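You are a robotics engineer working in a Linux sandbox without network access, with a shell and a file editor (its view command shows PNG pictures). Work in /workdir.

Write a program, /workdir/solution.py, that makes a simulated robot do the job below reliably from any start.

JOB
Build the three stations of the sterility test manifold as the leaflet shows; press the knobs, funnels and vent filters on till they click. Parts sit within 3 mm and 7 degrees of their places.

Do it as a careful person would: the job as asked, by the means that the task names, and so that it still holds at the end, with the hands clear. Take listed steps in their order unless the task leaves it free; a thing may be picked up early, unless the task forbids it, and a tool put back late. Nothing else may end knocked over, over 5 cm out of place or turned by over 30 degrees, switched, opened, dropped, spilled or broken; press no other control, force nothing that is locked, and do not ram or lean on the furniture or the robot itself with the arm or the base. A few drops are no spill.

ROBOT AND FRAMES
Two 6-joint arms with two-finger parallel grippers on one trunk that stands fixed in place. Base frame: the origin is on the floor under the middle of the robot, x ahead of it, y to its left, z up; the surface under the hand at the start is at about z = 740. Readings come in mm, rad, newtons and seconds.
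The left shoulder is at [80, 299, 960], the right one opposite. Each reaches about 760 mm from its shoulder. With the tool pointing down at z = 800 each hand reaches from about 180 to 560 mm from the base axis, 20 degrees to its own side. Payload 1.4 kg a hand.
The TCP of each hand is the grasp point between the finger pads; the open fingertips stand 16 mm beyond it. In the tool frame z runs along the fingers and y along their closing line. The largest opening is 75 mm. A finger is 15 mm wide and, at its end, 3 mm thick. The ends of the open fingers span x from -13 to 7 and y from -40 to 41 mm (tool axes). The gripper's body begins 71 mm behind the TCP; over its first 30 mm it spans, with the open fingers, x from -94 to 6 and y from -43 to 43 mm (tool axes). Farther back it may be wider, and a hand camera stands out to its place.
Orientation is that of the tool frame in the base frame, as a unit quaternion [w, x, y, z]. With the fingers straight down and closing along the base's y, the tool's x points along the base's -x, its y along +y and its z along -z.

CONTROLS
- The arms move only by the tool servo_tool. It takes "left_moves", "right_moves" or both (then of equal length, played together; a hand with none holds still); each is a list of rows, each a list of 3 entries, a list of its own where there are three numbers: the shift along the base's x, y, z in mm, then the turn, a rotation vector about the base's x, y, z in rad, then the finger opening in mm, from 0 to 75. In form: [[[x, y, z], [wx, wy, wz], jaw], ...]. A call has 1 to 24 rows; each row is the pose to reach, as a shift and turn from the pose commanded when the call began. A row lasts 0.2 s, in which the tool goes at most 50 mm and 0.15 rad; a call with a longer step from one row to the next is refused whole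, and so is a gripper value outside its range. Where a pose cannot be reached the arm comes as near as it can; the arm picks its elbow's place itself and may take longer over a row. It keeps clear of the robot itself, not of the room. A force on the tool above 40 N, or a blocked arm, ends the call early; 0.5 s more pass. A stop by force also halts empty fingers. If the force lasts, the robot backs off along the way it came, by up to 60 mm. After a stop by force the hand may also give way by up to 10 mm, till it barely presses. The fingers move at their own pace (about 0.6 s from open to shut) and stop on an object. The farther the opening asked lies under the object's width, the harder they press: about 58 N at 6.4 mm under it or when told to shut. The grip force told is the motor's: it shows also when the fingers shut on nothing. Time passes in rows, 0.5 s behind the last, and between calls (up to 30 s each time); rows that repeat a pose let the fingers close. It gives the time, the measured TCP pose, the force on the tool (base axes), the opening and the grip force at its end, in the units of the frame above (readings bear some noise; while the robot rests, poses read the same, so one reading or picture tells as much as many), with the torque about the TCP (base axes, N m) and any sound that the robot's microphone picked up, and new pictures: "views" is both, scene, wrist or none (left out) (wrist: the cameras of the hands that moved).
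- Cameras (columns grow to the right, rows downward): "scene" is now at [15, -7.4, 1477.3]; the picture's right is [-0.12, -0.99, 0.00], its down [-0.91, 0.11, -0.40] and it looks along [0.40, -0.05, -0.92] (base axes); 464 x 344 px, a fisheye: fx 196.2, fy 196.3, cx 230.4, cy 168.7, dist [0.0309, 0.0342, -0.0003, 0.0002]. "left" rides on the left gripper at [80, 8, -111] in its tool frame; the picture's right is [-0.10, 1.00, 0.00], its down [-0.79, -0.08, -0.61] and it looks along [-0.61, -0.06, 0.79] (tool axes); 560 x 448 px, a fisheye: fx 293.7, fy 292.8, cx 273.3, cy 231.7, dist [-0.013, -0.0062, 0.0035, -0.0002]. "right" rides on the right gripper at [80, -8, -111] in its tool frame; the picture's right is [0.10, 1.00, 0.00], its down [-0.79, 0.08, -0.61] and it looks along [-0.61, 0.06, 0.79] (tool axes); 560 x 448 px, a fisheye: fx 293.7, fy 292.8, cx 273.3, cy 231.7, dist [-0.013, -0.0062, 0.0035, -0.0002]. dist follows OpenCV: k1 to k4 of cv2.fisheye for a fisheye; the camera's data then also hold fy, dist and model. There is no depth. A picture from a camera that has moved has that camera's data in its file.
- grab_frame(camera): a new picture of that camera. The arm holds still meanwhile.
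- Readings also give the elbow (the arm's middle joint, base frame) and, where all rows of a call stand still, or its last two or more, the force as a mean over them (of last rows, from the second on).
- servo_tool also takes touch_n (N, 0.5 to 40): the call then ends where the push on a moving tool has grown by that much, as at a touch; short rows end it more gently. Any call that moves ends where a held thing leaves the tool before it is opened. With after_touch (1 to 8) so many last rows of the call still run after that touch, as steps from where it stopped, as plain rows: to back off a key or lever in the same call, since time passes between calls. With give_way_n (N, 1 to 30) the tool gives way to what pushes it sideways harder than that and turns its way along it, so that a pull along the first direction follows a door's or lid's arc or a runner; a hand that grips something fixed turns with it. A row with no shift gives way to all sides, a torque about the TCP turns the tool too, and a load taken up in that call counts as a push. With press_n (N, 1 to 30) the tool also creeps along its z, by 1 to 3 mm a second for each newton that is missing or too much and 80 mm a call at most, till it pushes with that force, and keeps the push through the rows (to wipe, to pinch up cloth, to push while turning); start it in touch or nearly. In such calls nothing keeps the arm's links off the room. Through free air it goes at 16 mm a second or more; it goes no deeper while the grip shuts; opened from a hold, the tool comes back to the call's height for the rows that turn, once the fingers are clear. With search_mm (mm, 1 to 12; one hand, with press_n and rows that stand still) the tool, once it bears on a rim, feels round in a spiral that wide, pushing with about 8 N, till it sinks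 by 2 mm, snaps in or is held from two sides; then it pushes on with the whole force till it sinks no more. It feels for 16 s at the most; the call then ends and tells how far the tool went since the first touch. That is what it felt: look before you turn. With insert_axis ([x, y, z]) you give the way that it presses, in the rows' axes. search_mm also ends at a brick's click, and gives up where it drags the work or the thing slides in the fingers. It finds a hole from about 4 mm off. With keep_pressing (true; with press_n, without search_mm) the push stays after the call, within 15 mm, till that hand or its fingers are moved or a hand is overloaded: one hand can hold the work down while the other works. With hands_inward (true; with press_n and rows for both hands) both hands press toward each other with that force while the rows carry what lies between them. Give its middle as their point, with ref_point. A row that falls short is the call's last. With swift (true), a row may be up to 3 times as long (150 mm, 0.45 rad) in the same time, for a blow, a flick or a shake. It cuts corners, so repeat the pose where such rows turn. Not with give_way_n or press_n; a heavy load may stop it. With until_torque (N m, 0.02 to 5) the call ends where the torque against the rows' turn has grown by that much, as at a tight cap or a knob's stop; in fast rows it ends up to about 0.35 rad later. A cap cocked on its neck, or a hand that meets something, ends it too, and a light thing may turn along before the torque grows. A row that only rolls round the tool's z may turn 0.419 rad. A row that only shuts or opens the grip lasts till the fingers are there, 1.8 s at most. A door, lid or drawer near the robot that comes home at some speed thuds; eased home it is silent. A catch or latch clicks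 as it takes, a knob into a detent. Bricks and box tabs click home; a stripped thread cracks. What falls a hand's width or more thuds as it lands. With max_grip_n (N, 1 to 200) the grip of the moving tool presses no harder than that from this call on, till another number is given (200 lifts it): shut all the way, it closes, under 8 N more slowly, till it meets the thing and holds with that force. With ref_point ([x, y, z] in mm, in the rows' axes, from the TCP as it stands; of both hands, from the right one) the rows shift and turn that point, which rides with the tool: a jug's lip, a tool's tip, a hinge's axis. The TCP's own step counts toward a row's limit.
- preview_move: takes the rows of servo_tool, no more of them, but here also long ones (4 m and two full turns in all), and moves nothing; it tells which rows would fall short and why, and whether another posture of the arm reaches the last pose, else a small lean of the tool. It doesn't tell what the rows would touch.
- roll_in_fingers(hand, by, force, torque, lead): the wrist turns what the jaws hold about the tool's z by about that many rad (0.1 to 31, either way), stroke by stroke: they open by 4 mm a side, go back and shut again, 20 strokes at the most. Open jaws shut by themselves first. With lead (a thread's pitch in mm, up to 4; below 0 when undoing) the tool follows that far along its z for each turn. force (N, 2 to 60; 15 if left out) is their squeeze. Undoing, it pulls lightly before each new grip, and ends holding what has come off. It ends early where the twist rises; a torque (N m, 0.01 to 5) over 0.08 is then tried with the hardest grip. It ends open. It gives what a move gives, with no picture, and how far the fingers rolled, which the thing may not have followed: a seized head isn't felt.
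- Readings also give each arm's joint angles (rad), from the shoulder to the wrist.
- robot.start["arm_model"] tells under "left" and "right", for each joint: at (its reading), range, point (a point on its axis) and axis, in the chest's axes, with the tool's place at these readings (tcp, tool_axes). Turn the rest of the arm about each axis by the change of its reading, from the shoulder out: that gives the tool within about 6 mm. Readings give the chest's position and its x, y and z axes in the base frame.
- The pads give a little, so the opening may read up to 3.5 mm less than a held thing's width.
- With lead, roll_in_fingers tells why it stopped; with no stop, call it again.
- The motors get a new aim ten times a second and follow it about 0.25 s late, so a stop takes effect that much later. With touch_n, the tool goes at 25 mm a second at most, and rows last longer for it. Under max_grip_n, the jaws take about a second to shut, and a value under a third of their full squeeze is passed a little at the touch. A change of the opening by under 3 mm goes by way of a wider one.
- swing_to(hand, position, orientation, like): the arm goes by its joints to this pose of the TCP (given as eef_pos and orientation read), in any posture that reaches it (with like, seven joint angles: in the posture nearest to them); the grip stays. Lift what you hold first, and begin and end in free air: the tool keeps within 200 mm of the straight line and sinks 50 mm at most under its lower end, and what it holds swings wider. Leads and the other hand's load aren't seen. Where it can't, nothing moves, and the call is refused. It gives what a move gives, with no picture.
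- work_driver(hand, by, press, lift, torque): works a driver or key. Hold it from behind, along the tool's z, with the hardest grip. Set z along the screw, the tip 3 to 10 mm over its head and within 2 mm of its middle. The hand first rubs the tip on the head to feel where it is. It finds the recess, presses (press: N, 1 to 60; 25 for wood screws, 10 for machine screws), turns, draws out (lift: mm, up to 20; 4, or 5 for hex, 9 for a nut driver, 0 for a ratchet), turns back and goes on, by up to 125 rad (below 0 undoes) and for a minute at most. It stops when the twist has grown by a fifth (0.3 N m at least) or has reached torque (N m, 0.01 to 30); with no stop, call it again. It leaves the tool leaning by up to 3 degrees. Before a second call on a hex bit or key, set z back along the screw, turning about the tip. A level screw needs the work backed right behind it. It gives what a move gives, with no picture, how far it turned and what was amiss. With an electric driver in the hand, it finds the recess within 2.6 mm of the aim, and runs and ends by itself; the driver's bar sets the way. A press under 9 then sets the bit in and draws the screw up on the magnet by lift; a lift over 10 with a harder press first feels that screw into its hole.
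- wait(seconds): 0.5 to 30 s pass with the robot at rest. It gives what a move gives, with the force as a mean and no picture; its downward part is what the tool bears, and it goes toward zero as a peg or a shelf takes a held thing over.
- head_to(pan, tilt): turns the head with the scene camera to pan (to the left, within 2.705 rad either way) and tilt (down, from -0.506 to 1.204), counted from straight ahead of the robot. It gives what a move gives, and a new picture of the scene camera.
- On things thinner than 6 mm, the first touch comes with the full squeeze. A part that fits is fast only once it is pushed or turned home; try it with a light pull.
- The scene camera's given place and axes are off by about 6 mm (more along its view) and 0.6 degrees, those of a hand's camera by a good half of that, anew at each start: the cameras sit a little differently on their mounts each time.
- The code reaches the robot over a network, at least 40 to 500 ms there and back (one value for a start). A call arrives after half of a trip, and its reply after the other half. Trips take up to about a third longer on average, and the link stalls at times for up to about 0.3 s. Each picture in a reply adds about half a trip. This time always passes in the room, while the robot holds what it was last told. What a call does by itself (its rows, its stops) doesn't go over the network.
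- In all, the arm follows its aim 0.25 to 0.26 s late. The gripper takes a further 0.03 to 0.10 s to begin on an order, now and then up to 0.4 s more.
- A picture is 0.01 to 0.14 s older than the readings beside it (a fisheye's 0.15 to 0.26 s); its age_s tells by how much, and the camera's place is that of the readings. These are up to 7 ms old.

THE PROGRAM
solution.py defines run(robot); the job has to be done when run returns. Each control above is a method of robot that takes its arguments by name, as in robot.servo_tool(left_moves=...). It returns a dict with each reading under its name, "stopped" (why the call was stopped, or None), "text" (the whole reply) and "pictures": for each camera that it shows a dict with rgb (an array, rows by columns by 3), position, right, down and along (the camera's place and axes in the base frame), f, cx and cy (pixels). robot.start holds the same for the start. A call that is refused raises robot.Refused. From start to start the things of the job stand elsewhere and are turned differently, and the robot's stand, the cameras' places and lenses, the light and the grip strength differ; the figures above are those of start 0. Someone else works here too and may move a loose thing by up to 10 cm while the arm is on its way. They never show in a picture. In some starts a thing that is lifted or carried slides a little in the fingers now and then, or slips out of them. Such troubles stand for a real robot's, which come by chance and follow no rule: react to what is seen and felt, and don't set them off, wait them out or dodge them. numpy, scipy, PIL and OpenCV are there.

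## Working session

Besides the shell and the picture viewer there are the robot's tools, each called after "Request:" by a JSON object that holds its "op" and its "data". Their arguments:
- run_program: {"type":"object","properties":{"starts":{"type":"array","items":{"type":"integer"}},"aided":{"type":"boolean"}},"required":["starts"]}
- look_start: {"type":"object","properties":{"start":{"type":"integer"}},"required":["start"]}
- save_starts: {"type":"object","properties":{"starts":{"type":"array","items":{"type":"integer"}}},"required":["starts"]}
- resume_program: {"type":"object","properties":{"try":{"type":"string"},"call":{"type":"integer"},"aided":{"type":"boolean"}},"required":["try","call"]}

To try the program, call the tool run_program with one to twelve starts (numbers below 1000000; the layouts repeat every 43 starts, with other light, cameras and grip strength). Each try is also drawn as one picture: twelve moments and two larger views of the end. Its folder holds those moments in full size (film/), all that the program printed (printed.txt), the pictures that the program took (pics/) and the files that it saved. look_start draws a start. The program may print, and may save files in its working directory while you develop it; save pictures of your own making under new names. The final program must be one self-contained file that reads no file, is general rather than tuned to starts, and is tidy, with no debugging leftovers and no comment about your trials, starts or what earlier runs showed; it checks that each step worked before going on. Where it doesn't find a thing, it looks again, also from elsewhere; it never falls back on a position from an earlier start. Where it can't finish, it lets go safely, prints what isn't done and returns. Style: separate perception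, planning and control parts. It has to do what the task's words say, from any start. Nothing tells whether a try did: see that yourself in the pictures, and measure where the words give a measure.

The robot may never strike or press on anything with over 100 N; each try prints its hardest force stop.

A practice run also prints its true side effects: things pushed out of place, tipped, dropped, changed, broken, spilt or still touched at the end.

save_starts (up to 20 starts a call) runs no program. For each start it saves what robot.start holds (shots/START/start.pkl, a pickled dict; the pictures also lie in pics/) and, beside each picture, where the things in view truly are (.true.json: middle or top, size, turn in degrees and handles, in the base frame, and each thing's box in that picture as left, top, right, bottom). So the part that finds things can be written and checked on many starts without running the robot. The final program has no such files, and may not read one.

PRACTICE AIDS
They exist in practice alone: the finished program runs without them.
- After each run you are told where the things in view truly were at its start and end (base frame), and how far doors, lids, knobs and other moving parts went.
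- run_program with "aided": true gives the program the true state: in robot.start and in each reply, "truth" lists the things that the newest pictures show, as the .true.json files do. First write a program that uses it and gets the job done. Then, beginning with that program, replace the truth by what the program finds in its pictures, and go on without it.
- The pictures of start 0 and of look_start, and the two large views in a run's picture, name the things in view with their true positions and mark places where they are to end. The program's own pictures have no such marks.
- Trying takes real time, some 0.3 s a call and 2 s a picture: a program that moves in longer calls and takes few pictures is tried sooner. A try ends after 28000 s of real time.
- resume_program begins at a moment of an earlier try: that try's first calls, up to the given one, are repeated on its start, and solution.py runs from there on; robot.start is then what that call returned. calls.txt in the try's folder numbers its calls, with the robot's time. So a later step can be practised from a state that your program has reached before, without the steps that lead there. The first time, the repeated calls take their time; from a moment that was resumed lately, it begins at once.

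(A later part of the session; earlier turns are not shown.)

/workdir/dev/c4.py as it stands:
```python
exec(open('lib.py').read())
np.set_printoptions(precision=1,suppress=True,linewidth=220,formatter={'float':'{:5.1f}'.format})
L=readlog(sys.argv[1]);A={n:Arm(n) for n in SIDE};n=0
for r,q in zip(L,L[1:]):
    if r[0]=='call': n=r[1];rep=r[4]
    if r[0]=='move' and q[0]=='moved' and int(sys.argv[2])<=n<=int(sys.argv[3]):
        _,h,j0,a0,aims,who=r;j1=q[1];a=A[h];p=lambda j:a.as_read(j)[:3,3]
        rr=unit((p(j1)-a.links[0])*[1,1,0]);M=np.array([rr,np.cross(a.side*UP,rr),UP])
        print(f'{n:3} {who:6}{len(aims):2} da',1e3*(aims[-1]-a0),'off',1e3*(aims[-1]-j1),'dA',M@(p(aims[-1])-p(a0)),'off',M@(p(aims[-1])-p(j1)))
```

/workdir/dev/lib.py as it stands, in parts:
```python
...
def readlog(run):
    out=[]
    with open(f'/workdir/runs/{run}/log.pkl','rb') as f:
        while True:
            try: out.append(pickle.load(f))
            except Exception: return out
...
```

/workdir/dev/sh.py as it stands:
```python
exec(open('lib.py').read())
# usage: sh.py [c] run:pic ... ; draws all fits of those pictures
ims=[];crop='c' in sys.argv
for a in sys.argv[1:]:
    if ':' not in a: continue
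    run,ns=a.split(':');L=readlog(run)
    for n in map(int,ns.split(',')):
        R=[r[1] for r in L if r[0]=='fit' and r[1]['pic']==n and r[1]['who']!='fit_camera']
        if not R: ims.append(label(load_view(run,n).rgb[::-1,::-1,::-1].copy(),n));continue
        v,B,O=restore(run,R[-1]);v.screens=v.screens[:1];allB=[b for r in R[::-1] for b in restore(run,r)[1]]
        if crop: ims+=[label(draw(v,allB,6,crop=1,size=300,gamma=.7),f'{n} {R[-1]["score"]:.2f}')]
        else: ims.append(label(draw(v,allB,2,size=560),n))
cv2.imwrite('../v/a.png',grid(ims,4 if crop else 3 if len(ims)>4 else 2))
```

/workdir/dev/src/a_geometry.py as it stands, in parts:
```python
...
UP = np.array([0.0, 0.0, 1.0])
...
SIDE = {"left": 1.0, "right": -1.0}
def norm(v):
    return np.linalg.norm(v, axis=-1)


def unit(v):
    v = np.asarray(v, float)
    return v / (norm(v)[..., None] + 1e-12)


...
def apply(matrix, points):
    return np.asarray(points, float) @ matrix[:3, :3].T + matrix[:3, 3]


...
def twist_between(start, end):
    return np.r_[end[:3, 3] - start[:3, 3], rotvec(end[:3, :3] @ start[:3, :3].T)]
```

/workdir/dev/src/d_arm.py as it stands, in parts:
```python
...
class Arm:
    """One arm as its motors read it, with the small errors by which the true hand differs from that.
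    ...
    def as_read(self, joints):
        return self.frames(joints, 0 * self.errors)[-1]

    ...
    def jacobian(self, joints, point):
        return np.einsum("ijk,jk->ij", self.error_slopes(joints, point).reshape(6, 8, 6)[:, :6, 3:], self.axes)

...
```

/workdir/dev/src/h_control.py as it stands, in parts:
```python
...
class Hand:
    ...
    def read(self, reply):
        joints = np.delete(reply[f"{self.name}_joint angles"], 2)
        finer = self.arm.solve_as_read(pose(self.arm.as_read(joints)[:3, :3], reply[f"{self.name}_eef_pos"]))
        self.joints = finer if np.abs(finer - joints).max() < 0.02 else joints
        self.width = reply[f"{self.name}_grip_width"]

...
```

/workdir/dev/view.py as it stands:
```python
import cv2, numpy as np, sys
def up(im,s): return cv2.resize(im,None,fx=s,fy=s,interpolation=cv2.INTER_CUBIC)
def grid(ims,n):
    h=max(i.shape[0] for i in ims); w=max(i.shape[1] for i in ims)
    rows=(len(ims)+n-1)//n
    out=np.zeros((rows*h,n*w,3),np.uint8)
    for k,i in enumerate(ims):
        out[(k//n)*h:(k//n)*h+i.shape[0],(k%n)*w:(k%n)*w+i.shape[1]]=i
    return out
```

```bash
cd /workdir/dev; cat > c9.py <<'E'
exec(open('lib.py').read())
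import re
np.set_printoptions(precision=1,suppress=True,linewidth=220,formatter={'float':'{:5.1f}'.format})
A={n:Arm(n) for n in SIDE}
def creeps(pats):
  D=[]
  for run in sorted(sum([glob.glob(f'/workdir/runs/{a}*') for a in pats],[])):
    run=os.path.basename(run);L=readlog(run);n=0;txt=open(f'/workdir/runs/{run}/dbg.txt').read()
    bad={int(m) for m in re.findall(r'\[(\d+) \d+s\]\s+(?:entered|slid)',txt)}|{int(m)-k for m in re.findall(r'\[(\d+) \d+s\]\s+set down',txt) for k in (0,1)}
    stop=min([int(m) for m in re.findall(r'\[(\d+) \d+s\] SETBACK the \w+ arm',txt)],default=9999);last=None
    for r,q in zip(L,L[1:]):
        if r[0]=='call': n=r[1]
        if r[0]=='move' and q[0]=='moved':
            _,h,j0,a0,aims,who=r
            if who=='creep' and n not in bad and n<stop: D.append(dict(key=run+h[0],n=n,arm=A[h],j0=j0,a0=a0,a1=aims[-1],j1=q[1],first=last!='creep',rows=len(aims)))
            last=who
  return D
def M(d):
    a=d['arm'];p=apply(a.as_read(d['j1']),(0,0,25));rr=unit((p-a.links[0])*[1,1,0]);return np.array([rr,np.cross(a.side*UP,rr),UP])@a.jacobian(d['j1'],p)[:3]
if __name__=='__main__':
  D=creeps(sys.argv[1:])
  for key in dict.fromkeys(d['key'] for d in D):
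    X=[d for d in D if d['key']==key];l0=1e3*np.array([d['a0']-d['j0'] for d in X]);l1=1e3*np.array([d['a1']-d['j1'] for d in X]);dq=1e3*np.array([d['j1']-d['j0'] for d in X])
    print(key,len(X),' | '.join(' '.join(f'{np.median(l1[m,j]):.1f}~{l1[m,j].std():.1f}({m.sum()})' for m in (dq[:,j]>1.5,dq[:,j]<-1.5) if m.sum()>2) for j in range(4)))
  for d in [d for d in D if d['key']=='014_start4r'][30:62]: print(d['n'],int(d['first']),d['rows'],'da',1e3*(d['a1']-d['a0'])[:4],'dq',1e3*(d['j1']-d['j0'])[:5],'l',1e3*(d['a1']-d['j1'])[:5],M(d)@(d['a1']-d['j1']))
E
python3 c9.py 014
```

```text
014_start12l 59 3.2~1.8(27) 1.2~3.1(5) | 6.5~4.3(49) 7.4~2.0(3) | 1.7~5.3(27) -4.7~7.6(15) | -6.0~3.6(53)
014_start12r 69 3.7~1.7(27) -0.8~1.3(4) | 5.9~4.4(49) -1.7~3.1(5) | -5.5~6.8(44) -2.7~6.2(11) | -1.2~5.1(66)
014_start16l 17 1.3~0.5(3) | 7.1~1.5(17) | -0.4~2.7(6) -4.8~4.6(9) | -2.8~5.2(17)
014_start16r 9 2.2~0.6(5) | 4.5~2.5(9) | 3.8~3.6(4) -1.8~7.9(3) | -7.4~2.8(9)
014_start17l 109 2.9~1.6(38) -0.5~2.3(11) | 7.3~6.0(78) -2.0~4.1(8) | -1.9~10.0(67) -6.0~10.5(25) | 2.7~9.2(5) -0.0~7.0(101)
014_start17r 37 3.5~1.1(10) -0.9~2.1(4) | 6.4~4.1(29) | -3.7~6.1(17) -2.1~7.8(17) | -2.9~2.6(3) -2.6~5.1(29)
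014_start4r 77 0.6~2.6(37) -1.8~2.4(8) | 5.8~4.3(68) -0.2~2.1(3) | -3.7~5.8(50) -8.3~6.2(14) | -0.3~5.2(75)
014_start4l 55 2.1~2.1(26) 1.5~2.9(10) | 3.8~4.0(44) | 5.6~7.0(32) -0.6~7.8(14) | -4.4~5.0(51)
350 0 2 da [ -2.5  14.3   8.0 -22.3] dq [ -2.1  11.0  13.0 -21.9  -0.2] l [ -1.9   9.3  -5.3  -1.6  -0.2] [  1.1   0.3  -0.7]
356 1 3 da [  4.2   1.0  30.1 -31.1] dq [  8.1   7.0  33.4 -30.4  -0.2] l [  2.2  -7.6   8.5  -6.1  -0.3] [ -0.2  -1.2   1.1]
358 0 2 da [  0.4   7.5  -4.3  -3.2] dq [  1.1  -2.8   6.8  -8.0  -0.2] l [  1.5   2.6  -2.6  -1.3  -0.1] [  0.9  -0.9  -0.4]
359 0 3 da [  1.9   7.6  11.3 -18.9] dq [  3.9   2.8  16.9 -24.7   0.2] l [ -0.5   7.5  -8.2   4.4  -0.3] [  0.6   0.1  -1.1]
374 1 3 da [  7.6  30.7   8.5 -39.2] dq [  8.3  31.8  11.6 -41.1  -0.8] l [ -6.2  -0.8  -0.9  -0.5  -2.6] [  0.3   0.9   0.3]
375 0 2 da [ -0.0  14.7   1.9 -16.7] dq [ -0.1   8.8   1.1 -11.9  -0.0] l [ -6.1   5.2  -0.0  -5.3  -2.6] [  0.2   0.9  -0.7]
376 0 2 da [  1.2  21.6   9.3 -31.0] dq [ -0.1  20.0  10.9 -29.9  -0.0] l [ -4.8   6.8  -1.5  -6.3  -2.5] [  0.8   0.6  -0.6]
383 1 3 da [  1.6  13.3  10.3 -23.6] dq [  1.1   0.9   9.4 -24.4  -0.3] l [  1.5   7.6 -11.3   4.0   0.3] [  1.4  -0.9  -0.5]
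385 0 3 da [  2.5  -8.3  40.4 -32.1] dq [  2.7   1.8  41.0 -30.8   0.2] l [  1.3  -2.4 -11.9   2.7   0.0] [  3.0  -0.7   4.6]
391 1 3 da [  0.9   8.9  17.0 -25.9] dq [ -0.1  -2.5  30.9 -38.5  -0.0] l [  0.9  -2.5 -13.0  10.2   3.9] [  1.2   0.2   4.6]
393 0 3 da [  8.7   0.9  18.3 -19.2] dq [  8.9   2.0  14.9 -14.9   4.0] l [  0.7  -3.6  -9.5   5.8  -0.1] [  1.6  -0.4   4.3]
409 1 3 da [  0.3  14.8  -6.2  -8.5] dq [  0.4  14.3   0.8 -11.1   0.1] l [ -2.1   9.1 -15.8   9.3   1.6] [  1.8   1.5  -0.3]
410 0 2 da [ -0.0   9.0  -5.9  -3.0] dq [ -0.1  12.3 -11.4   0.0  -0.0] l [ -2.0   5.7 -10.4   6.2   1.6] [  1.2   1.5  -0.1]
411 0 2 da [  0.1   4.8   6.0 -10.8] dq [ -0.8   1.8  -0.0  -8.8  -1.6] l [ -1.1   8.7  -4.4   4.2   3.2] [ -1.2   1.4  -3.0]
412 0 2 da [  0.2  -0.3  12.7 -12.4] dq [ -0.1   3.5  10.8 -12.3  -0.0] l [ -0.8   4.9  -2.5   4.1   3.2] [ -1.1   1.3  -1.8]
418 1 3 da [  3.7  11.3  19.0 -30.3] dq [  4.0   0.3  21.8 -32.1   0.3] l [  2.1   7.1  -7.1   2.5   3.8] [  1.1  -0.2  -0.7]
420 0 3 da [  2.1   2.5  20.0 -22.5] dq [  2.3   1.6  18.1 -21.7   1.1] l [  1.9   7.9  -5.2   1.7   2.7] [  0.6  -0.2  -1.6]
421 0 3 da [  2.7   3.9  16.5 -20.4] dq [  3.2   3.7  15.4 -16.1  -0.3] l [  1.5   8.1  -4.1  -2.6   3.0] [  1.4   0.1  -1.7]
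463 1 3 da [ -0.7  21.5  -9.9 -11.6] dq [ -1.1  25.2  -9.5  -8.7  -0.4] l [  0.2   6.6  -8.2  -3.4   2.1] [  3.1   0.5  -0.3]
464 0 2 da [  0.2   9.6  -3.1  -6.4] dq [  0.9   9.1  -1.5  -9.6   0.3] l [ -0.5   7.1  -9.9  -0.3   1.8] [  2.9   0.8  -0.3]
465 0 2 da [ -0.5   8.5   3.5 -11.9] dq [  0.4  10.0  -1.9  -6.2   0.1] l [ -1.4   5.5  -4.5  -6.1   1.6] [  2.4   1.1  -0.7]
472 1 3 da [  1.9   5.9  10.3 -16.2] dq [  3.7   4.1   8.9 -13.0  -0.1] l [ -1.5   7.9  -8.6   6.5   2.7] [  0.3   1.1  -1.2]
474 0 3 da [  3.3   3.1  19.4 -22.4] dq [  2.3   9.5  13.1 -15.7   0.4] l [ -0.5   1.5  -2.3  -0.3   2.3] [  0.7   0.7   0.1]
475 0 2 da [  2.9   3.5   8.4 -11.9] dq [  2.0   4.8   0.9  -5.8  -0.0] l [  0.4   0.1   5.1  -6.4   2.3] [  0.1   0.4  -1.3]
489 1 3 da [  1.1  27.1  -2.7 -24.4] dq [  2.6  33.8  -3.9 -18.9   2.2] l [  0.0   5.5  -5.2  -3.6   1.6] [  2.1   0.3  -0.4]
490 0 2 da [ -0.2  11.5  -4.0  -7.5] dq [ -0.0  11.2   1.7 -11.9  -0.0] l [ -0.1   5.8 -10.9   0.8   1.6] [  3.5   0.4   0.5]
491 0 2 da [  0.1  10.9  -1.7  -9.2] dq [ -0.6  11.9  -2.8  -9.1  -0.2] l [  0.6   4.8  -9.8   0.7   1.8] [  3.2   0.2   0.5]
497 1 3 da [  0.5   6.1  14.1 -20.2] dq [  1.0   7.9  13.7 -22.7  -0.3] l [ -2.1   4.1   3.9  -2.1  -6.3] [ -0.9  -0.3  -2.6]
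499 0 3 da [  2.5  -0.0  20.8 -20.7] dq [ -2.0  -0.3  21.6 -20.3  -2.7] l [  2.4   4.4   3.1  -2.6  -3.7] [ -0.6  -1.7  -2.5]
500 0 3 da [  5.1   4.3  11.9 -16.2] dq [  7.7   5.3  10.0 -13.3   1.9] l [ -0.3   3.4   5.1  -5.5  -5.6] [ -0.4  -0.9  -2.5]
514 1 3 da [  2.4  24.5   2.3 -26.8] dq [  3.4  22.2   1.4 -16.9   0.4] l [ -0.8   2.9   0.5  -4.2  -1.1] [  0.1   0.0  -0.7]
515 0 2 da [ -0.7  15.8  -0.2 -15.6] dq [ -2.6  15.0   2.3 -20.8  -0.2] l [  1.1   3.6  -2.0   1.0  -0.9] [ -0.2  -0.4  -0.6]
```

```bash
cd /workdir/dev; cat > c10.py <<'E'
exec(open('lib.py').read())
A={n:Arm(n) for n in SIDE};D=[]
for run in glob.glob('../runs/01[14]*'):
  L=readlog(os.path.basename(run))
  for r,q in zip(L,L[1:]):
    if r[0]=='move' and q[0]=='moved' and r[5]=='press':
        a=A[r[1]];t=twist_between(a.as_read(q[1]),a.as_read(r[4][-1]));D.append((norm(t[:3]),norm(t[3:]),abs(r[4][-1]-q[1]).max()))
D=np.array(D)
for k in range(3): print(D[np.argsort(-D[:,k])[:4]].tolist().__repr__()[:0],D[np.argsort(-D[:,k])[:4]].ravel())
E
python3 c10.py; cd ../runs; for r in 014*; do grep -A1 "heard" $r/dbg.txt | grep -o "pressed [0-9]*\|slid\|entered\|NUDGED" | tr '\n' ' '; echo; done; grep -h "heard" 01[14]*/dbg.txt | grep -o "'heard.*" | cut -c1-40 | sort | uniq -c; grep -h "refit" 014*/dbg.txt | sed 's/.*refit \(.*\) pic [0-9]* score \([0-9.]*\) like \([0-9.]*\).*/\1 \2 \3/' | awk '$4<0.8 && $3>0.45' | sort | head -40; grep -h "held pic" 014*/dbg.txt | sed 's/.*score \([0-9.]*\).*/\1/' | sort -n | head -12 | tr '\n' ' '; grep -h "register manifold" 014*/dbg.txt | sed 's/.*score \([0-9.]*\).*/\1/' | sort -n | head -22 | tr '\n' ' '
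```

```text
 [143.79   0.42   0.25 104.99   0.34   0.15 104.17   0.34   0.15 101.55   0.33   0.14]
 [143.79   0.42   0.25 104.99   0.34   0.15 104.17   0.34   0.15 101.55   0.33   0.14]
 [143.79   0.42   0.25 104.17   0.34   0.15 104.99   0.34   0.15  77.8    0.23   0.14]
slid slid pressed 8 pressed 8 pressed 8 pressed 8 pressed 8 slid pressed 8 
pressed 8 slid pressed 8 pressed 8 slid pressed 8 slid pressed 8 slid 
pressed 8 pressed 8 pressed 8 pressed 8 pressed 8 pressed 8 pressed 8 pressed 8 slid 
slid slid pressed 8 slid pressed 8 NUDGED slid slid NUDGED 
      1 'heard': 'pop'}
      7 'heard': 'snap', 'stops so far': 1}
     50 'heard': 'snap'}
filter base 0.64 0.00
filter base 0.76 0.00
funnel lid 0.54 0.40
funnel lid 0.56 0.22
funnel lid 0.61 0.71
funnel lid 0.68 0.49
funnel lid 0.68 0.49
0.45 0.45 0.45 0.46 0.47 0.48 0.48 0.48 0.48 0.48 0.48 0.48 0.34 0.35 0.43 0.43 0.43 0.44 0.44 0.46 0.46 0.46 0.47 0.47 0.47 0.47 0.48 0.48 0.48 0.48 0.48 0.48 0.48 0.48 
```

```bash
cd /workdir/runs; grep -B14 -A8 "'pop'" 01[14]*/dbg.txt | grep -v "register\|held pic\|refit" | cut -c1-140; grep "filter base.*like 0.00" 014*/dbg.txt | cut -c1-170;  grep "register manifold.*score 0.\(3\|4[0-4]\)" 014*/dbg.txt | cut -c1-150
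```

```text
011_start4/dbg.txt-[87 187s]   closed 22.6 24.1
011_start4/dbg.txt-[88 189s] ===== deliver 1.6 0.0 [351.4  -37.56 770.5 ] [ 1.11  0.93  1.28  1.    1.97 -1.28] slant 23
011_start4/dbg.txt-[94 203s]   stage1 off [-1.44  0.99 -1.76] tilt 0.7
011_start4/dbg.txt-[96 204s]   stage2 off [ 1.09  1.34 -0.51] tilt 0.5
011_start4/dbg.txt-[97 207s]   entered [-0.72 -0.13 10.91] of 15.0 force [-0.6 -0.4  0.2]
011_start4/dbg.txt-[98 208s]   slid [-0.03 -0.89 -1.07] force [-0.3  0.1 -1.1]
011_start4/dbg.txt-[99 210s]    EXTRA {'heard': 'snap'}
011_start4/dbg.txt-[99 210s]   pressed 8 [ 0.2  -1.87 -3.79] force [-0.3  0.1 -7.1]
011_start4/dbg.txt:[100 211s]    EXTRA {'heard': 'pop'}
011_start4/dbg.txt-[103 214s]   CHECK valve knob home True clicked True
011_start4/dbg.txt-[103 214s] ===== fetch filter base 0.3 left [502.55 447.35 739.57] [-0.33  0.85  1.43  0.59  1.6   0.1 ]
011_start4/dbg.txt-[106 223s]   replan filter base 0.6 left [504.79 450.2  737.72] [-0.33  0.83  1.47  0.53  1.61  0.1 ]
011_start4/dbg.txt-[110 227s]   take miss [-0.09  0.15  0.62]
014_start12/dbg.txt:[331 542s]   refit filter base pic 331 score 0.40 like 0.00 n 197 tilt 0.0 [490.74 -85.09 772.1 ] [-0.2  -0.31  0.1   0.01  0.04 -0.  ]
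014_start12/dbg.txt:[411 644s]   refit filter base pic 411 score 0.38 like 0.00 n 192 tilt 0.1 [490.73  83.8  772.12] [-0.16 -0.25  0.12  0.03 -0.05  0.  ]
014_start16/dbg.txt:[583 954s]   refit filter base pic 583 score 0.42 like 0.00 n 201 tilt 0.1 [325.97 -14.83 772.14] [ 0.31 -0.14  0.14 -0.07 -0.11 -0.  ]
014_start16/dbg.txt:[608 992s]   refit filter base pic 608 score 0.36 like 0.00 n 198 tilt 0.1 [408.2  -33.11 772.13] [ 0.1   0.36  0.13 -0.06  0.07 -0.  ]
014_start17/dbg.txt:[345 677s]   refit filter base pic 345 score 0.64 like 0.00 n 48 tilt 0.2 [561.37 146.7  771.93] [-0.27  0.42 -0.07 -0.1   0.11 -0.  ]
014_start17/dbg.txt:[351 687s]   refit filter base pic 351 score 0.36 like 0.00 n 195 tilt 0.1 [561.17 146.83 772.13] [-0.43  0.22  0.13  0.01  0.08 -0.  ]
014_start4/dbg.txt:[342 546s]   refit filter base pic 342 score 0.42 like 0.00 n 196 tilt 0.1 [ 404.93 -125.62  772.16] [ 0.04  0.29  0.16 -0.11  0.02  0.  ]
014_start4/dbg.txt:[367 579s]   refit filter base pic 367 score 0.43 like 0.00 n 207 tilt 0.2 [409.62 -40.83 772.19] [-0.51 -0.09  0.19 -0.05 -0.17  0.  ]
014_start4/dbg.txt:[398 623s]   refit filter base pic 398 score 0.76 like 0.00 n 28 tilt 0.0 [415.58  42.86 771.97] [ 0.03 -0.24 -0.03  0.01 -0.02 -0.  ]
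014_start4/dbg.txt:[403 628s]   refit filter base pic 403 score 0.41 like 0.00 n 200 tilt 0.1 [415.26  42.91 772.16] [-0.22 -0.1   0.16 -0.05 -0.05 -0.  ]
014_start12/dbg.txt:[359 584s] register manifold pic 359 score 0.43 n 364 surprise 12.0 [ 1.36 -1.16  0.81  0.5   0.11  0.29]
014_start17/dbg.txt:[30 81s] register manifold pic 9 score 0.43 n 612 surprise 5.9 [19.36  5.34  3.49  1.13 -0.06 -1.76]
014_start17/dbg.txt:[30 81s] register manifold pic 7 score 0.35 n 303 surprise 1.3 [ 0.97  0.22 -0.27 -0.01 -0.2   0.  ]
014_start17/dbg.txt:[30 81s] register manifold pic 9 score 0.43 n 610 surprise 2.3 [ 0.98  1.48 -0.09  0.1   0.29 -0.09]
014_start17/dbg.txt:[30 81s] register manifold pic 7 score 0.34 n 303 surprise 0.4 [ 0.48  0.08 -0.49 -0.02 -0.08  0.02]
014_start17/dbg.txt:[406 797s] register manifold pic 406 score 0.44 n 1256 surprise 5.1 [-0.77 -1.06  1.14  0.26 -0.16 -0.09]
014_start4/dbg.txt:[196 351s] register manifold pic 196 score 0.44 n 317 surprise 0.5 [ 0.76 -0.35  0.    0.13 -0.1  -0.05]
```

```bash
cd /workdir/dev; python3 c4.py 011_start4 96 102; rm ../v/a.png; python3 sh.py 014_start12:359 014_start17:406 014_start4:196 014_start17:7; python3 - <<'E'
exec(open('lib.py').read())
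for r in readlog('011_start4'):
    if r[0]=='call' and 98<=r[1]<=102: print(r[1],{k[5:]:v for k,v in r[4].items() if k.startswith('left_') and 'elbow' not in k and 'orient' not in k})
E
```

```text
 97 creep  6 da [  5.6   8.2  18.2 -26.4  -0.0   0.0] off [  5.9   7.6  -1.8   0.8   5.5   0.8] dA [ -1.0  -2.2  -8.0] off [ -0.5  -1.8  -2.2]
 98 creep  4 da [  0.5  22.0  13.2 -35.2   0.0   0.0] off [  3.9   2.7  10.3  -9.6   3.6  -1.7] dA [ -0.0  -0.2 -12.9] off [ -1.3  -0.9  -3.1]
 99 press  4 da [ -3.4  38.1   8.9 -22.6 -88.6   1.4] off [  2.7  37.5  19.2 -25.9 -74.1  -2.1] dA [ -8.3  -9.2 -27.1] off [ -9.8  -9.5 -27.4]
100 insert 3 da [ -2.7 -37.5 -19.2  25.9  74.1   2.1] off [  1.6   3.1   1.8  -6.6 -11.0   0.6] dA [  9.9   9.4  27.4] off [ -0.1  -2.2  -3.0]
101 release 2 da [  0.0   0.0   0.0   0.0   0.0   0.0] off [  2.3   2.4   2.9  -5.7  -9.1   1.4] dA [  0.0   0.0   0.0] off [ -0.5  -2.2  -2.7]
102 slide  6 da [ -5.4 -77.6 -66.2 135.0   9.9  -5.2] off [ -0.8 -11.2   1.0   0.3  -1.1  -1.7] dA [  1.7   3.5  51.4] off [  0.9   0.0   4.4]
98 {'eef_pos': [343.5, -47.3, 807.8], 'ft_force': [1.2, -1.6, 0.7], 'torque': [-0.02, 0.12, 0.02], 'grip_width': 22.6, 'finger_force': 55.7, 'joint angles': [1.124, 0.955, 0.0, 1.255, 1.023, 1.99, -1.26]}
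99 {'eef_pos': [343.2, -47.9, 805.1], 'ft_force': [-1.2, 3.2, 6.8], 'torque': [0.04, -0.07, -0.02], 'grip_width': 22.6, 'finger_force': 55.9, 'joint angles': [1.122, 0.96, 0.0, 1.251, 1.019, 1.979, -1.258]}
100 {'eef_pos': [345.0, -46.6, 808.1], 'ft_force': [1.3, -1.5, 1.0], 'torque': [0.06, 0.02, 0.03], 'grip_width': 22.4, 'finger_force': 55.7, 'joint angles': [1.121, 0.958, 0.0, 1.248, 1.026, 1.99, -1.258]}
101 {'eef_pos': [345.2, -46.9, 807.8], 'ft_force': [1.1, -0.4, -0.6], 'mean force': [-0.1, -0.3, 0.04], 'torque': [0.09, -0.03, 0.03], 'grip_width': 34.4, 'finger_force': 0.1, 'joint angles': [1.121, 0.958, 0.0, 1.248, 1.025, 1.988, -1.258]}
102 {'eef_pos': [346.4, -46.4, 852.1], 'ft_force': [-0.2, 1.1, -0.9], 'torque': [0.01, -0.01, 0.04], 'grip_width': 34.4, 'finger_force': 0.1, 'joint angles': [1.117, 0.892, 0.0, 1.187, 1.152, 1.99, -1.262]}
```

View /workdir/v/a.png

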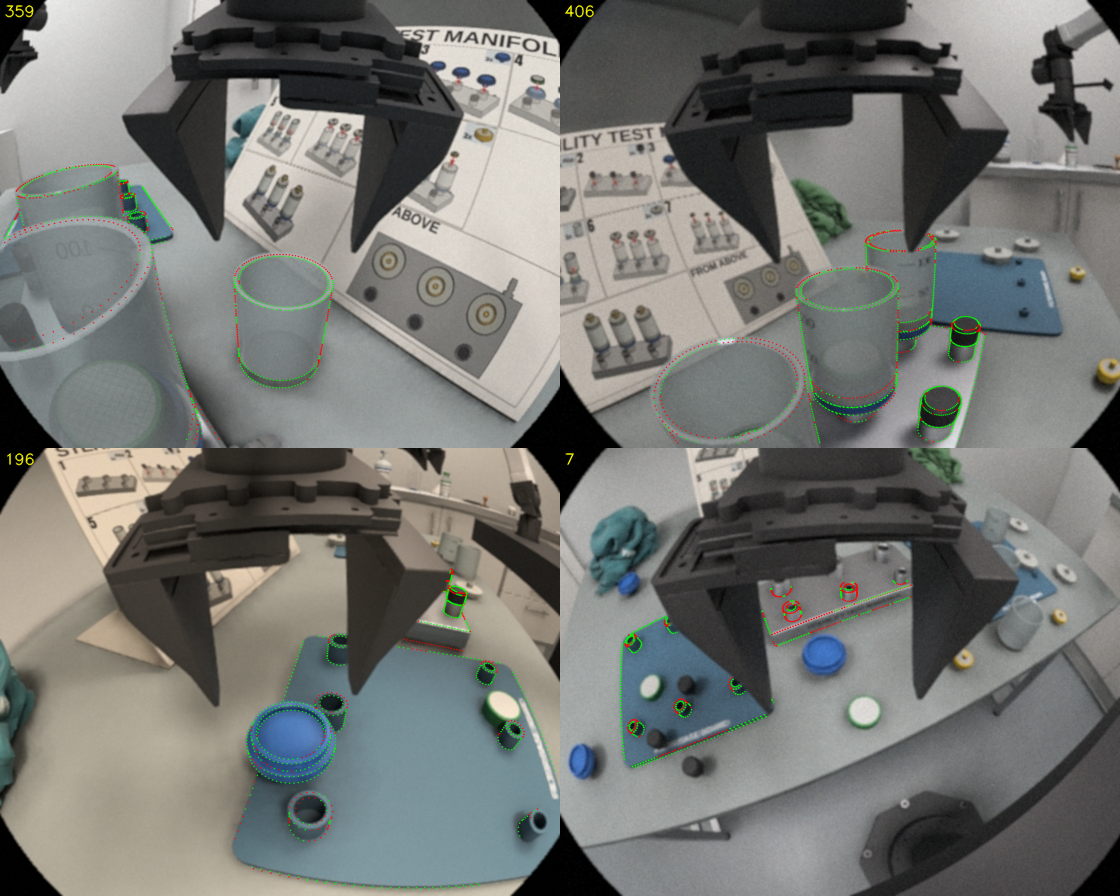

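```bash
cd /workdir/dev; wc -l src/*.py; cat src/h_control.py src/i_job.py
```

```text
   87 src/a_geometry.py
  227 src/b_shapes.py
  262 src/c_view.py
  107 src/d_arm.py
  172 src/e_detect.py
  163 src/f_world.py
  224 src/g_plan.py
  131 src/h_control.py
  290 src/i_job.py
 1663 total
# ======================================================================================
# Control: one hand
# ======================================================================================


class Setback(Exception):
    """A step did not work out."""


def descent(arm, place, height):
    """Where a way down onto a place passes a height. It slants a little, so that the shoulder never turns back."""
    return height * (UP + 0.2 * unit(np.cross(arm.side * UP, place - arm.links[0])))


class Hand:
    """Moves one arm by joint waypoints. The joints are springs with friction, so it pushes by aiming beyond."""

    STIFFNESS = np.array([80, 80, 80, 10, 10, 10]) * 1000.0
    FRICTION = np.array([2.5, 7.0, 3.0, 1.5, 3.5, 3.0]) / 1000
    LEAD = 2.7  # by which the aim runs ahead of a hand that sinks slowly

    def __init__(self, robot, name):
        self.robot, self.name, self.arm = robot, name, Arm(name)
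        self.read(robot.start)
        self.aim, self.jaw = self.joints.copy(), 75.0
        self.held, self.grip = None, None
        self.clicked = self.calibrated = self.creeping = False

    @property
    def tool(self):
        return self.arm.tool(self.joints)

    @property
    def load(self):
        """Where the lower end of the held part is."""
        return (self.tool @ self.grip)[:3, 3]

    def read(self, reply):
        joints = np.delete(reply[f"{self.name}_joint angles"], 2)
        finer = self.arm.solve_as_read(pose(self.arm.as_read(joints)[:3, :3], reply[f"{self.name}_eef_pos"]))
        self.joints = finer if np.abs(finer - joints).max() < 0.02 else joints
        self.width = reply[f"{self.name}_grip_width"]

    def look(self):
        view = View(self.robot.grab_frame(camera=self.name)["pictures"][self.name])
        view.arm, view.joints, view.pose = self.arm, self.joints, self.tool @ self.arm.camera
        view.screens = [Body(gripper_shapes(self.arm.side, self.width)[1], inv(self.arm.camera))]
        if self.held:
            view.screens.append(Body(self.held.shape, inv(self.arm.camera) @ self.grip))
        keep_view(view, self)  #D
        return view

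    def holds(self, kind):
        return -5 < self.width - 2 * kind.radius < 2

    def send(self, aims):
        """Plays joint aims as rows."""
        self.creeping = False
        while aims:
            start, rows, last = self.arm.as_read(self.aim), [], np.zeros(6)
            for aim in aims[:24]:
                twist = twist_between(start, self.arm.as_read(aim))
                if rows and norm(twist[3:] - last[3:]) > 0.148:
                    break
                rows.append([twist[:3].tolist(), twist[3:].tolist(), float(self.jaw)])
                last = twist
            reply = self.robot.servo_tool(**{f"{self.name}_moves": rows})
            dump("move", self.name, self.joints, self.aim, aims[:len(rows)], sys._getframe(2).f_code.co_name)  #D
            self.read(reply)
            dump("moved", self.joints)  #D
            self.aim, aims = aims[len(rows) - 1], aims[len(rows):]
            self.clicked |= any(sound in str(reply.get("heard")) for sound in ("snap", "click"))
            if reply["stopped"] or any("out of reach" in key for key in reply):
                self.read(self.robot.wait(seconds=0.5))
                self.aim = self.joints.copy()
                raise Setback(f"the {self.name} arm stopped: {reply['stopped'] or 'out of reach'}")

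    def follow(self, waypoints, speed=1.0):
        """Goes through joint waypoints, easing in and out; speed is a share of the top speed."""
        way = np.array([self.aim, *map(self.arm.within_limits, waypoints)])
        way = np.vstack([np.linspace(a, b, int(np.abs(b - a).max() / 0.1) + 2) for a, b in zip(way, way[1:])])
        poses = [self.arm.as_read(joints) for joints in way]
        twists = np.array([twist_between(a, b) for a, b in zip(poses, poses[1:])])
        gone = np.r_[0, np.cumsum(np.maximum(norm(twists[:, :3]) / 46, norm(twists[:, 3:]) / 0.13) + 1e-9)]
        share = np.linspace(0, 1, int(1.5 * gone[-1] / speed) + 2)[1:]
        share -= 0.5 * np.sin(2 * np.pi * share) / (2 * np.pi)
        aims = np.array([np.interp(share * gone[-1], gone, column) for column in way.T]).T
        self.send([*aims, aims[-1]])

    def slide(self, goal, speed=0.4):
        """Takes the true tool straight to a pose."""
        start, twist = self.tool, twist_between(self.tool, goal)
        way = [self.arm.solve(nudged(start, share * twist)) for share in np.linspace(0, 1, int(norm(twist[:3]) / 8) + 2)[1:]]
        self.follow([end + self.FRICTION * np.tanh((end - self.joints) / 0.002) for end in way], speed)

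    def lead(self, point):
        """How far the aim lies beyond where a point of the hand has got to."""
        return self.arm.jacobian(self.joints, point)[:3] @ (self.aim - self.joints)

    def creep(self, point, places, speed=0.15):
        """Takes a point of the hand down through places that lie on in the way it was going.

        The last two joints keep still and the aim keeps most of its lead, so that friction and play cancel out.
        """
        local, joints, way = apply(inv(self.tool), point), self.joints, []
        excess = (self.lead(point) + descent(self.arm, point, self.LEAD)) * [0.3, 0.3, 0 if self.creeping else 0.67]
        for start, end in zip([point, *places], places):
            for place in np.linspace(start, end, int(norm(end - start) / 6) + 2)[1:] - excess:
                for _ in range(2):
                    now = apply(self.arm.tool(joints), local)
                    slopes = np.vstack([self.arm.jacobian(joints, now)[:3] * [1, 1, 1, 1, 0, 0], (0, 150, 150, 150, 0, 0)])
                    joints = self.arm.advance(joints, slopes, np.r_[place - now, slopes[3] @ (self.joints - joints)])
                way.append(self.aim + joints - self.joints)
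        self.follow(way, speed)
        self.creeping = True

    def sink(self, point, places):
        """Creeps down from place to place, each stretch making up for what the last one missed, till it is blocked."""
        local = apply(inv(self.tool), point)
        for place in places:
            point = apply(self.tool, local)
            if point[2] > place[2] + 0.8 and not (self.creeping and self.lead(point)[2] < -4 * self.LEAD):
                self.creep(point, [place])

    def press(self, point, force):
        """Pushes down with a force at a point of the hand."""
        self.follow([self.joints - force * self.arm.jacobian(self.joints, point)[2] / self.STIFFNESS], 0.4)

    def set_jaw(self, opening):
        self.jaw = opening
        self.send([self.aim] * 2)
# ======================================================================================
# Control: the job
# ======================================================================================

# Tool poses from which the left hand looks over its half of the table: x, y, z, heading, lean.
LOOKOUTS = ((280, 470, 950, 10, -5), (280, 150, 950, -15, -5), (430, 120, 920, -20, 10), (480, 230, 920, -95, 0),
            (460, 420, 920, 85, 0), (450, 400, 900, 5, 15))
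OTHER_LOOKOUTS = ((300, 520, 900, 120, 0), (500, 520, 900, 45, 20), (580, 300, 900, 0, 25), (540, 80, 900, -60, 15),
                  (330, 60, 900, -130, 0), (270, 300, 900, -60, -10))
# How far the tries at a seat aim off, round by round; after the last round the part is gripped anew.
AIMS = ((-0.3, -0.3, 0.9, -1.3), (0.3, 1.8, -2.2, -0.8))


def aligned(tool, part, goal):
    """The tool pose that puts a part, held as it is, onto the goal with the least turn."""
    return shifted(turned(tool, turn_onto(part.axis, goal.axis), part.place), goal.place - part.place)


class Job:
    """Mounts the parts in the leaflet's order."""

    def __init__(self, robot):
        self.robot = robot
        self.hands = {name: Hand(robot, name) for name in SIDE}
        self.world = World([hand.arm for hand in self.hands.values()])
        self.planner = Planner(self.world)
        self.tries = self.setbacks = self.silent = 0

    def route(self, hand, end):
        balls = hand_balls(max(hand.jaw, hand.width))
        if hand.held:
            balls = np.vstack([balls, load_balls(hand.held, hand.grip)])
        hand.follow(find_path(hand.arm, hand.joints, end, balls, self.planner.obstacles())[1:], 0.7 if hand.held else 1.0)

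    def park(self, *hands):
        for hand in hands:
            side = hand.arm.side
            end = hand.arm.solve_as_read(pose(facing(side * 50 * DEG, 0), (270, side * 540, 980)))
            if np.abs(hand.joints - end).max() > 0.1:
                self.route(hand, end)

    def travel(self, hand, end):
        self.park(*(other for other in self.hands.values() if other is not hand))
        self.route(hand, end)

    def overview(self):
        self.park(*self.hands.values())
        for pan, tilt, least in ((0, 1.1, 0.41), (0.3, 0.95, 0.41), (-0.3, 1.2, 0.39), (0.05, 1.0, 0.34)):
            if self.world.take_overview(View(self.robot.head_to(pan=pan, tilt=tilt)["pictures"]["scene"]), least):
                return
        raise Setback("the manifold, a board or the leaflet is not to be seen")

    def survey(self):
        """Looks over the whole table, and from more places if parts are missing or things keep going wrong."""
        self.overview()
        views = []
        for lookouts in (LOOKOUTS, OTHER_LOOKOUTS):
            for hand, lookout in itertools.product(self.hands.values(), lookouts):
                joints, hand.jaw = self.planner.lookout(hand.arm, *lookout), 75
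                if joints is not None:
                    self.travel(hand, joints)
                    views.append(hand.look())
                    hand.calibrated = hand.calibrated or fit_camera(views[-1], hand.width)
            self.world.take_survey(views, any_tilt=lookouts is OTHER_LOOKOUTS)
            keep_world(self.world)  #D
            if self.setbacks < 3 and not any(map(self.world.lacking, KINDS)):
                break

    def fetch(self):
        """Picks up a part that is due, after a close look at it."""
        kind, parts, arms, near = self.world.next_kind(), self.world.due(), self.world.arms, None
        for _ in range(4):
            choice = self.planner.picking(parts, arms, near) if parts else Choice()
            if choice.cost == np.inf:
                self.world.stale |= near is None
                raise Setback(f"no {kind.name} can be taken as things stand")
            note("===== fetch" if near is None else "  replan", kind.name, round(choice.cost, 1), choice.arm.name, choice.part.place, choice.arm.solve(choice.tool))  #D
            hand, over = self.hands[choice.arm.name], choice.arm.solve(backed_off(choice.tool, APPROACH))
            if near is not None and np.abs(over - near).max() < 0.25:
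                return self.take(hand, choice)
            hand.jaw = opening_for(kind)
            self.travel(hand, over)
            self.world.review(hand.look(), choice.part)
            parts = [part for part in self.world.loose if part.kind is kind and norm(part.centre - choice.part.centre) < 20]
            arms, near = [hand.arm], hand.joints
            if self.world.stale or not parts:
                raise Setback(f"things have moved round the {kind.name}")
        raise Setback(f"found no steady way to take the {kind.name}")

    def straddle(self, hand, choice):
        """Lowers the open fingers round a part and says whether they got to the right height."""
        part = choice.part
        offset = choice.tool[:3, 3] - part.centre
        for slack in (1.2, 1.8, 3.0):
            hand.slide(backed_off(choice.tool, APPROACH - 10), 0.6)
            hand.slide(backed_off(choice.tool, 14))
            if refit(hand.look(), part, self.world.things(), 2, 1.5 * DEG).score < 0.33:
                break
            choice.tool[:3, 3] = part.centre + offset
            hand.sink(hand.tool[:3, 3], [backed_off(choice.tool, height)[:3, 3] for height in (8, 3.5, 0, 0)])
            note("  take miss", polar(hand, hand.tool[:3, 3] - choice.tool[:3, 3]))  #D
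            if abs(hand.tool[2, 3] - choice.tool[2, 3]) < slack:
                return True
        hand.slide(backed_off(choice.tool, APPROACH))
        return False

    def take(self, hand, choice):
        part, kind = choice.part, choice.part.kind
        if not self.straddle(hand, choice):
            raise Setback(f"the fingers do not get round the {kind.name}")
        hand.set_jaw(0)
        note("  closed", hand.width, 2 * kind.radius)  #D
        if not hand.holds(kind):
            self.release(hand, kind)
            raise Setback(f"the {kind.name} was not gripped")
        held = Part(kind, inv(hand.tool) @ part.pose)
        squared = turned(held.pose, turn_onto(held.axis, held.axis * [1, 0, 1]), held.centre)
        hand.held, hand.grip, hand.clicked = kind, shifted(squared, held.centre * [0, -1, 0]), False
        self.world.loose.remove(part)
        self.tries = 0
        hand.slide(shifted(hand.tool, 35 * UP))

    def release(self, hand, kind):
        hand.held = None
        hand.set_jaw(opening_for(kind) - 3)
        hand.slide(backed_off(hand.tool, APPROACH))

    def sight(self, hand, landmarks, slip=1.0):
        """Takes a picture while carrying; returns it, the held part as it is seen, and the landmarks found."""
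        view = hand.look()
        found = self.world.register(view, landmarks)
        screen = view.screens.pop()
        for reach in (slip, 7.0):
            fit = fit_held(view, hand.held, hand.grip, reach, self.world.built())
            if fit.score > 0.42:
                break
        else:
            raise Setback(f"the {hand.held.name} is not to be seen in the fingers")
        hand.grip, screen.pose = inv(hand.tool) @ fit.free.pose, inv(view.pose) @ fit.free.pose
        view.screens.append(screen)
        return view, fit.free, found

    def sight_seat(self, hand, station, slip=1.0):
        """Takes a picture over a seat and returns the held part as it is and as it should end up."""
        view, part, found = self.sight(hand, [self.world.manifold], slip)
        if not found:
            hand.slide(shifted(hand.tool, 20 * UP))
            self.overview()
            raise Setback("the manifold is not where it was")
        return part, self.world.sighted(view, hand.held, station)

    def deliver(self, hand, to_seat):
        choice = self.planner.delivery(hand.arm, hand.held, hand.grip, to_seat)
        if choice.cost == np.inf:
            raise Setback(f"found no place to leave the {hand.held.name}")
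        note("===== deliver", round(choice.cost, 1), choice.part.station, choice.part.place, choice.arm.solve(choice.tool), "slant", round(angle_between(-choice.tool[:3, 2], UP) / DEG))  #D
        if choice.part.station is None:
            self.set_down(hand, choice)
        else:
            self.mount(hand, choice)

    def set_down(self, hand, choice):
        goal = choice.part
        self.travel(hand, hand.arm.solve(shifted(choice.tool, APPROACH * UP)))
        self.attempt(self.sight, hand, self.world.landmarks, 2.5)
        down = aligned(hand.tool, Part(goal.kind, hand.tool @ hand.grip), goal)
        hand.slide(shifted(down, 15 * UP))
        hand.sink(hand.tool[:3, 3], [down[:3, 3] + height * UP for height in (5, -1, -4)])
        note("  set down", hand.tool[:3, 3] - down[:3, 3], force_of(hand))  #D
        hand.follow([hand.joints])
        self.world.loose.append(goal)
        self.release(hand, goal.kind)

    def mount(self, hand, choice):
        """Puts the held part into a seat. Later tries aim off along the line of sight, where pictures tell least."""
        kind, station = hand.held, choice.part.station
        over = kind.depth * UP + descent(hand.arm, choice.part.place, 42)
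        self.travel(hand, hand.arm.solve(shifted(choice.tool, over)))
        for bias in AIMS[self.tries - 1]:
            part, seat = self.sight_seat(hand, station, 2.5)
            if angle_between(part.axis, seat.axis) > 12 * DEG:
                raise Setback(f"the {kind.name} has turned in the fingers")
            sight_line = unit(part.centre - (hand.tool @ hand.arm.camera)[:3, 3]) * [1, 1, 0]
            if self.insert(hand, part, seat, bias * sight_line):
                break
            hand.slide(shifted(hand.tool, (seat.place[2] + kind.depth + 12 - hand.load[2]) * UP), 0.2)
            hand.slide(shifted(hand.tool, seat.place + over - hand.load))
        else:
            raise Setback(f"the {kind.name} does not go into its seat")
        self.release(hand, kind)
        self.confirm(hand, kind, station)

    def insert(self, hand, part, seat, bias):
        """Comes down on the seat in stages, pushes the part home, and says whether it is in."""
        kind = part.kind

        def over_rim(height):
            return seat.place + bias + kind.depth * UP + descent(hand.arm, seat.place, height)

        hand.slide(shifted(aligned(hand.tool, part, seat), over_rim(20) - seat.place), 0.3)
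        hand.sink(hand.load, [over_rim(14)])
        part, seat = self.sight_seat(hand, seat.station)
        note("  stage1 off", polar(hand, part.place - over_rim(14)), "tilt", round(angle_between(part.axis, seat.axis) / DEG, 1))  #D
        hand.sink(part.place, [over_rim(8), over_rim(3.5)])
        part, seat = self.sight_seat(hand, seat.station)
        note("  stage2 off", polar(hand, part.place - over_rim(3.5)), "tilt", round(angle_between(part.axis, seat.axis) / DEG, 1), "bias", polar(hand, bias))  #D
        if norm((part.place - over_rim(4))[:2]) > 2.2 or angle_between(part.axis, seat.axis) > 3.5 * DEG:
            return False
        hand.creep(part.place, [over_rim(0.5), over_rim(0.5) - 5.5 * UP], 0.07)
        note("  entered", polar(hand, hand.load - seat.place), "of", kind.depth, "force", force_of(hand))  #D
        if (hand.load - seat.place)[2] > kind.depth - 2.2:
            hand.press(hand.load, 4)
            note("  NUDGED", polar(hand, hand.load - seat.place))  #D
            if not self.is_in(hand, seat.station):
                return False
        hand.creeping = True
        hand.creep(hand.load, [np.r_[hand.load[:2], seat.place[2] - 2]])
        note("  slid", polar(hand, hand.load - seat.place), "force", force_of(hand))  #D
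        for force in (8, 14, 20) if kind.clicks else (4,):
            if not hand.clicked:
                hand.press(hand.load, force)
                note("  pressed", force, polar(hand, hand.load - seat.place), "force", force_of(hand))  #D
        home = hand.clicked if kind.clicks else (hand.load - seat.place)[2] < 1.5
        hand.follow([hand.joints], 0.6)
        return home or self.is_in(hand, seat.station)

    def is_in(self, hand, station):
        """Whether a picture shows the held part inside its seat, or just over it and free to sink in."""
        hand.follow([hand.joints])
        part, seat = self.sight_seat(hand, station)
        kind, off = part.kind, part.place - seat.place
        note("  ON RIM?", polar(hand, off))  #D
        inside = off[2] < kind.depth - 2 and norm(off[:2]) < 4
        return hand.clicked or inside or (kind is MEMBRANE and off[2] < kind.depth + 3 and norm(off[:2]) < 1)

    def confirm(self, hand, kind, station):
        """Counts a part as mounted once it has clicked, or looks home and needs no click or gave none at three grips."""
        part, home = self.world.inspect(hand.look(), kind, station, 2.5 + 0.2 * self.setbacks)
        note("  CHECK", kind.name, "home", home, "clicked", hand.clicked)  #D
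        self.silent += home
        if hand.clicked if kind.clicks and self.silent < 3 else home:
            self.world.mounted.append((kind, station))
            return
        self.world.loose += [part] if part else []
        self.world.stale |= not part
        raise Setback(f"the {kind.name} is not home")

    def step(self):
        """Does the next thing that is to be done."""
        for hand in self.hands.values():
            if hand.held and not hand.holds(hand.held):
                kind, hand.held, self.world.stale = hand.held, None, True
                raise Setback(f"the {kind.name} has slipped out")
            if hand.held:
                self.tries += 1
                return self.deliver(hand, to_seat=self.tries <= len(AIMS))
        return self.survey() if self.world.stale else self.fetch()

    def attempt(self, action, *arguments):
        try:
            action(*arguments)
        except (Setback, self.robot.Refused) as setback:
            print(setback)
            note("SETBACK", setback)  #D
            return False
        return True

    def run(self):
        steps = 0
        while self.world.next_kind() and steps < 50 and self.setbacks < 16:
            if not dev_go_on(): break  #D
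            count, steps = len(self.world.mounted), steps + 1
            if not self.attempt(self.step):
                self.setbacks += 1
            if len(self.world.mounted) > count:
                steps = self.setbacks = self.silent = 0
            self.planner.vary(min(self.setbacks, 6))
        for hand in self.hands.values():
            for _ in range(3):
                if hand.held:
                    self.attempt(self.deliver, hand, False)
            self.attempt(self.park, hand)
        for kind, (number, station) in itertools.product(KINDS, enumerate(STATIONS, 1)):
            if (kind, station) not in self.world.mounted:
                print(f"not done: the {kind.name} of station {number}")


def run(robot):
    robot = Spy(robot)  #D
    Job(robot).run()
```

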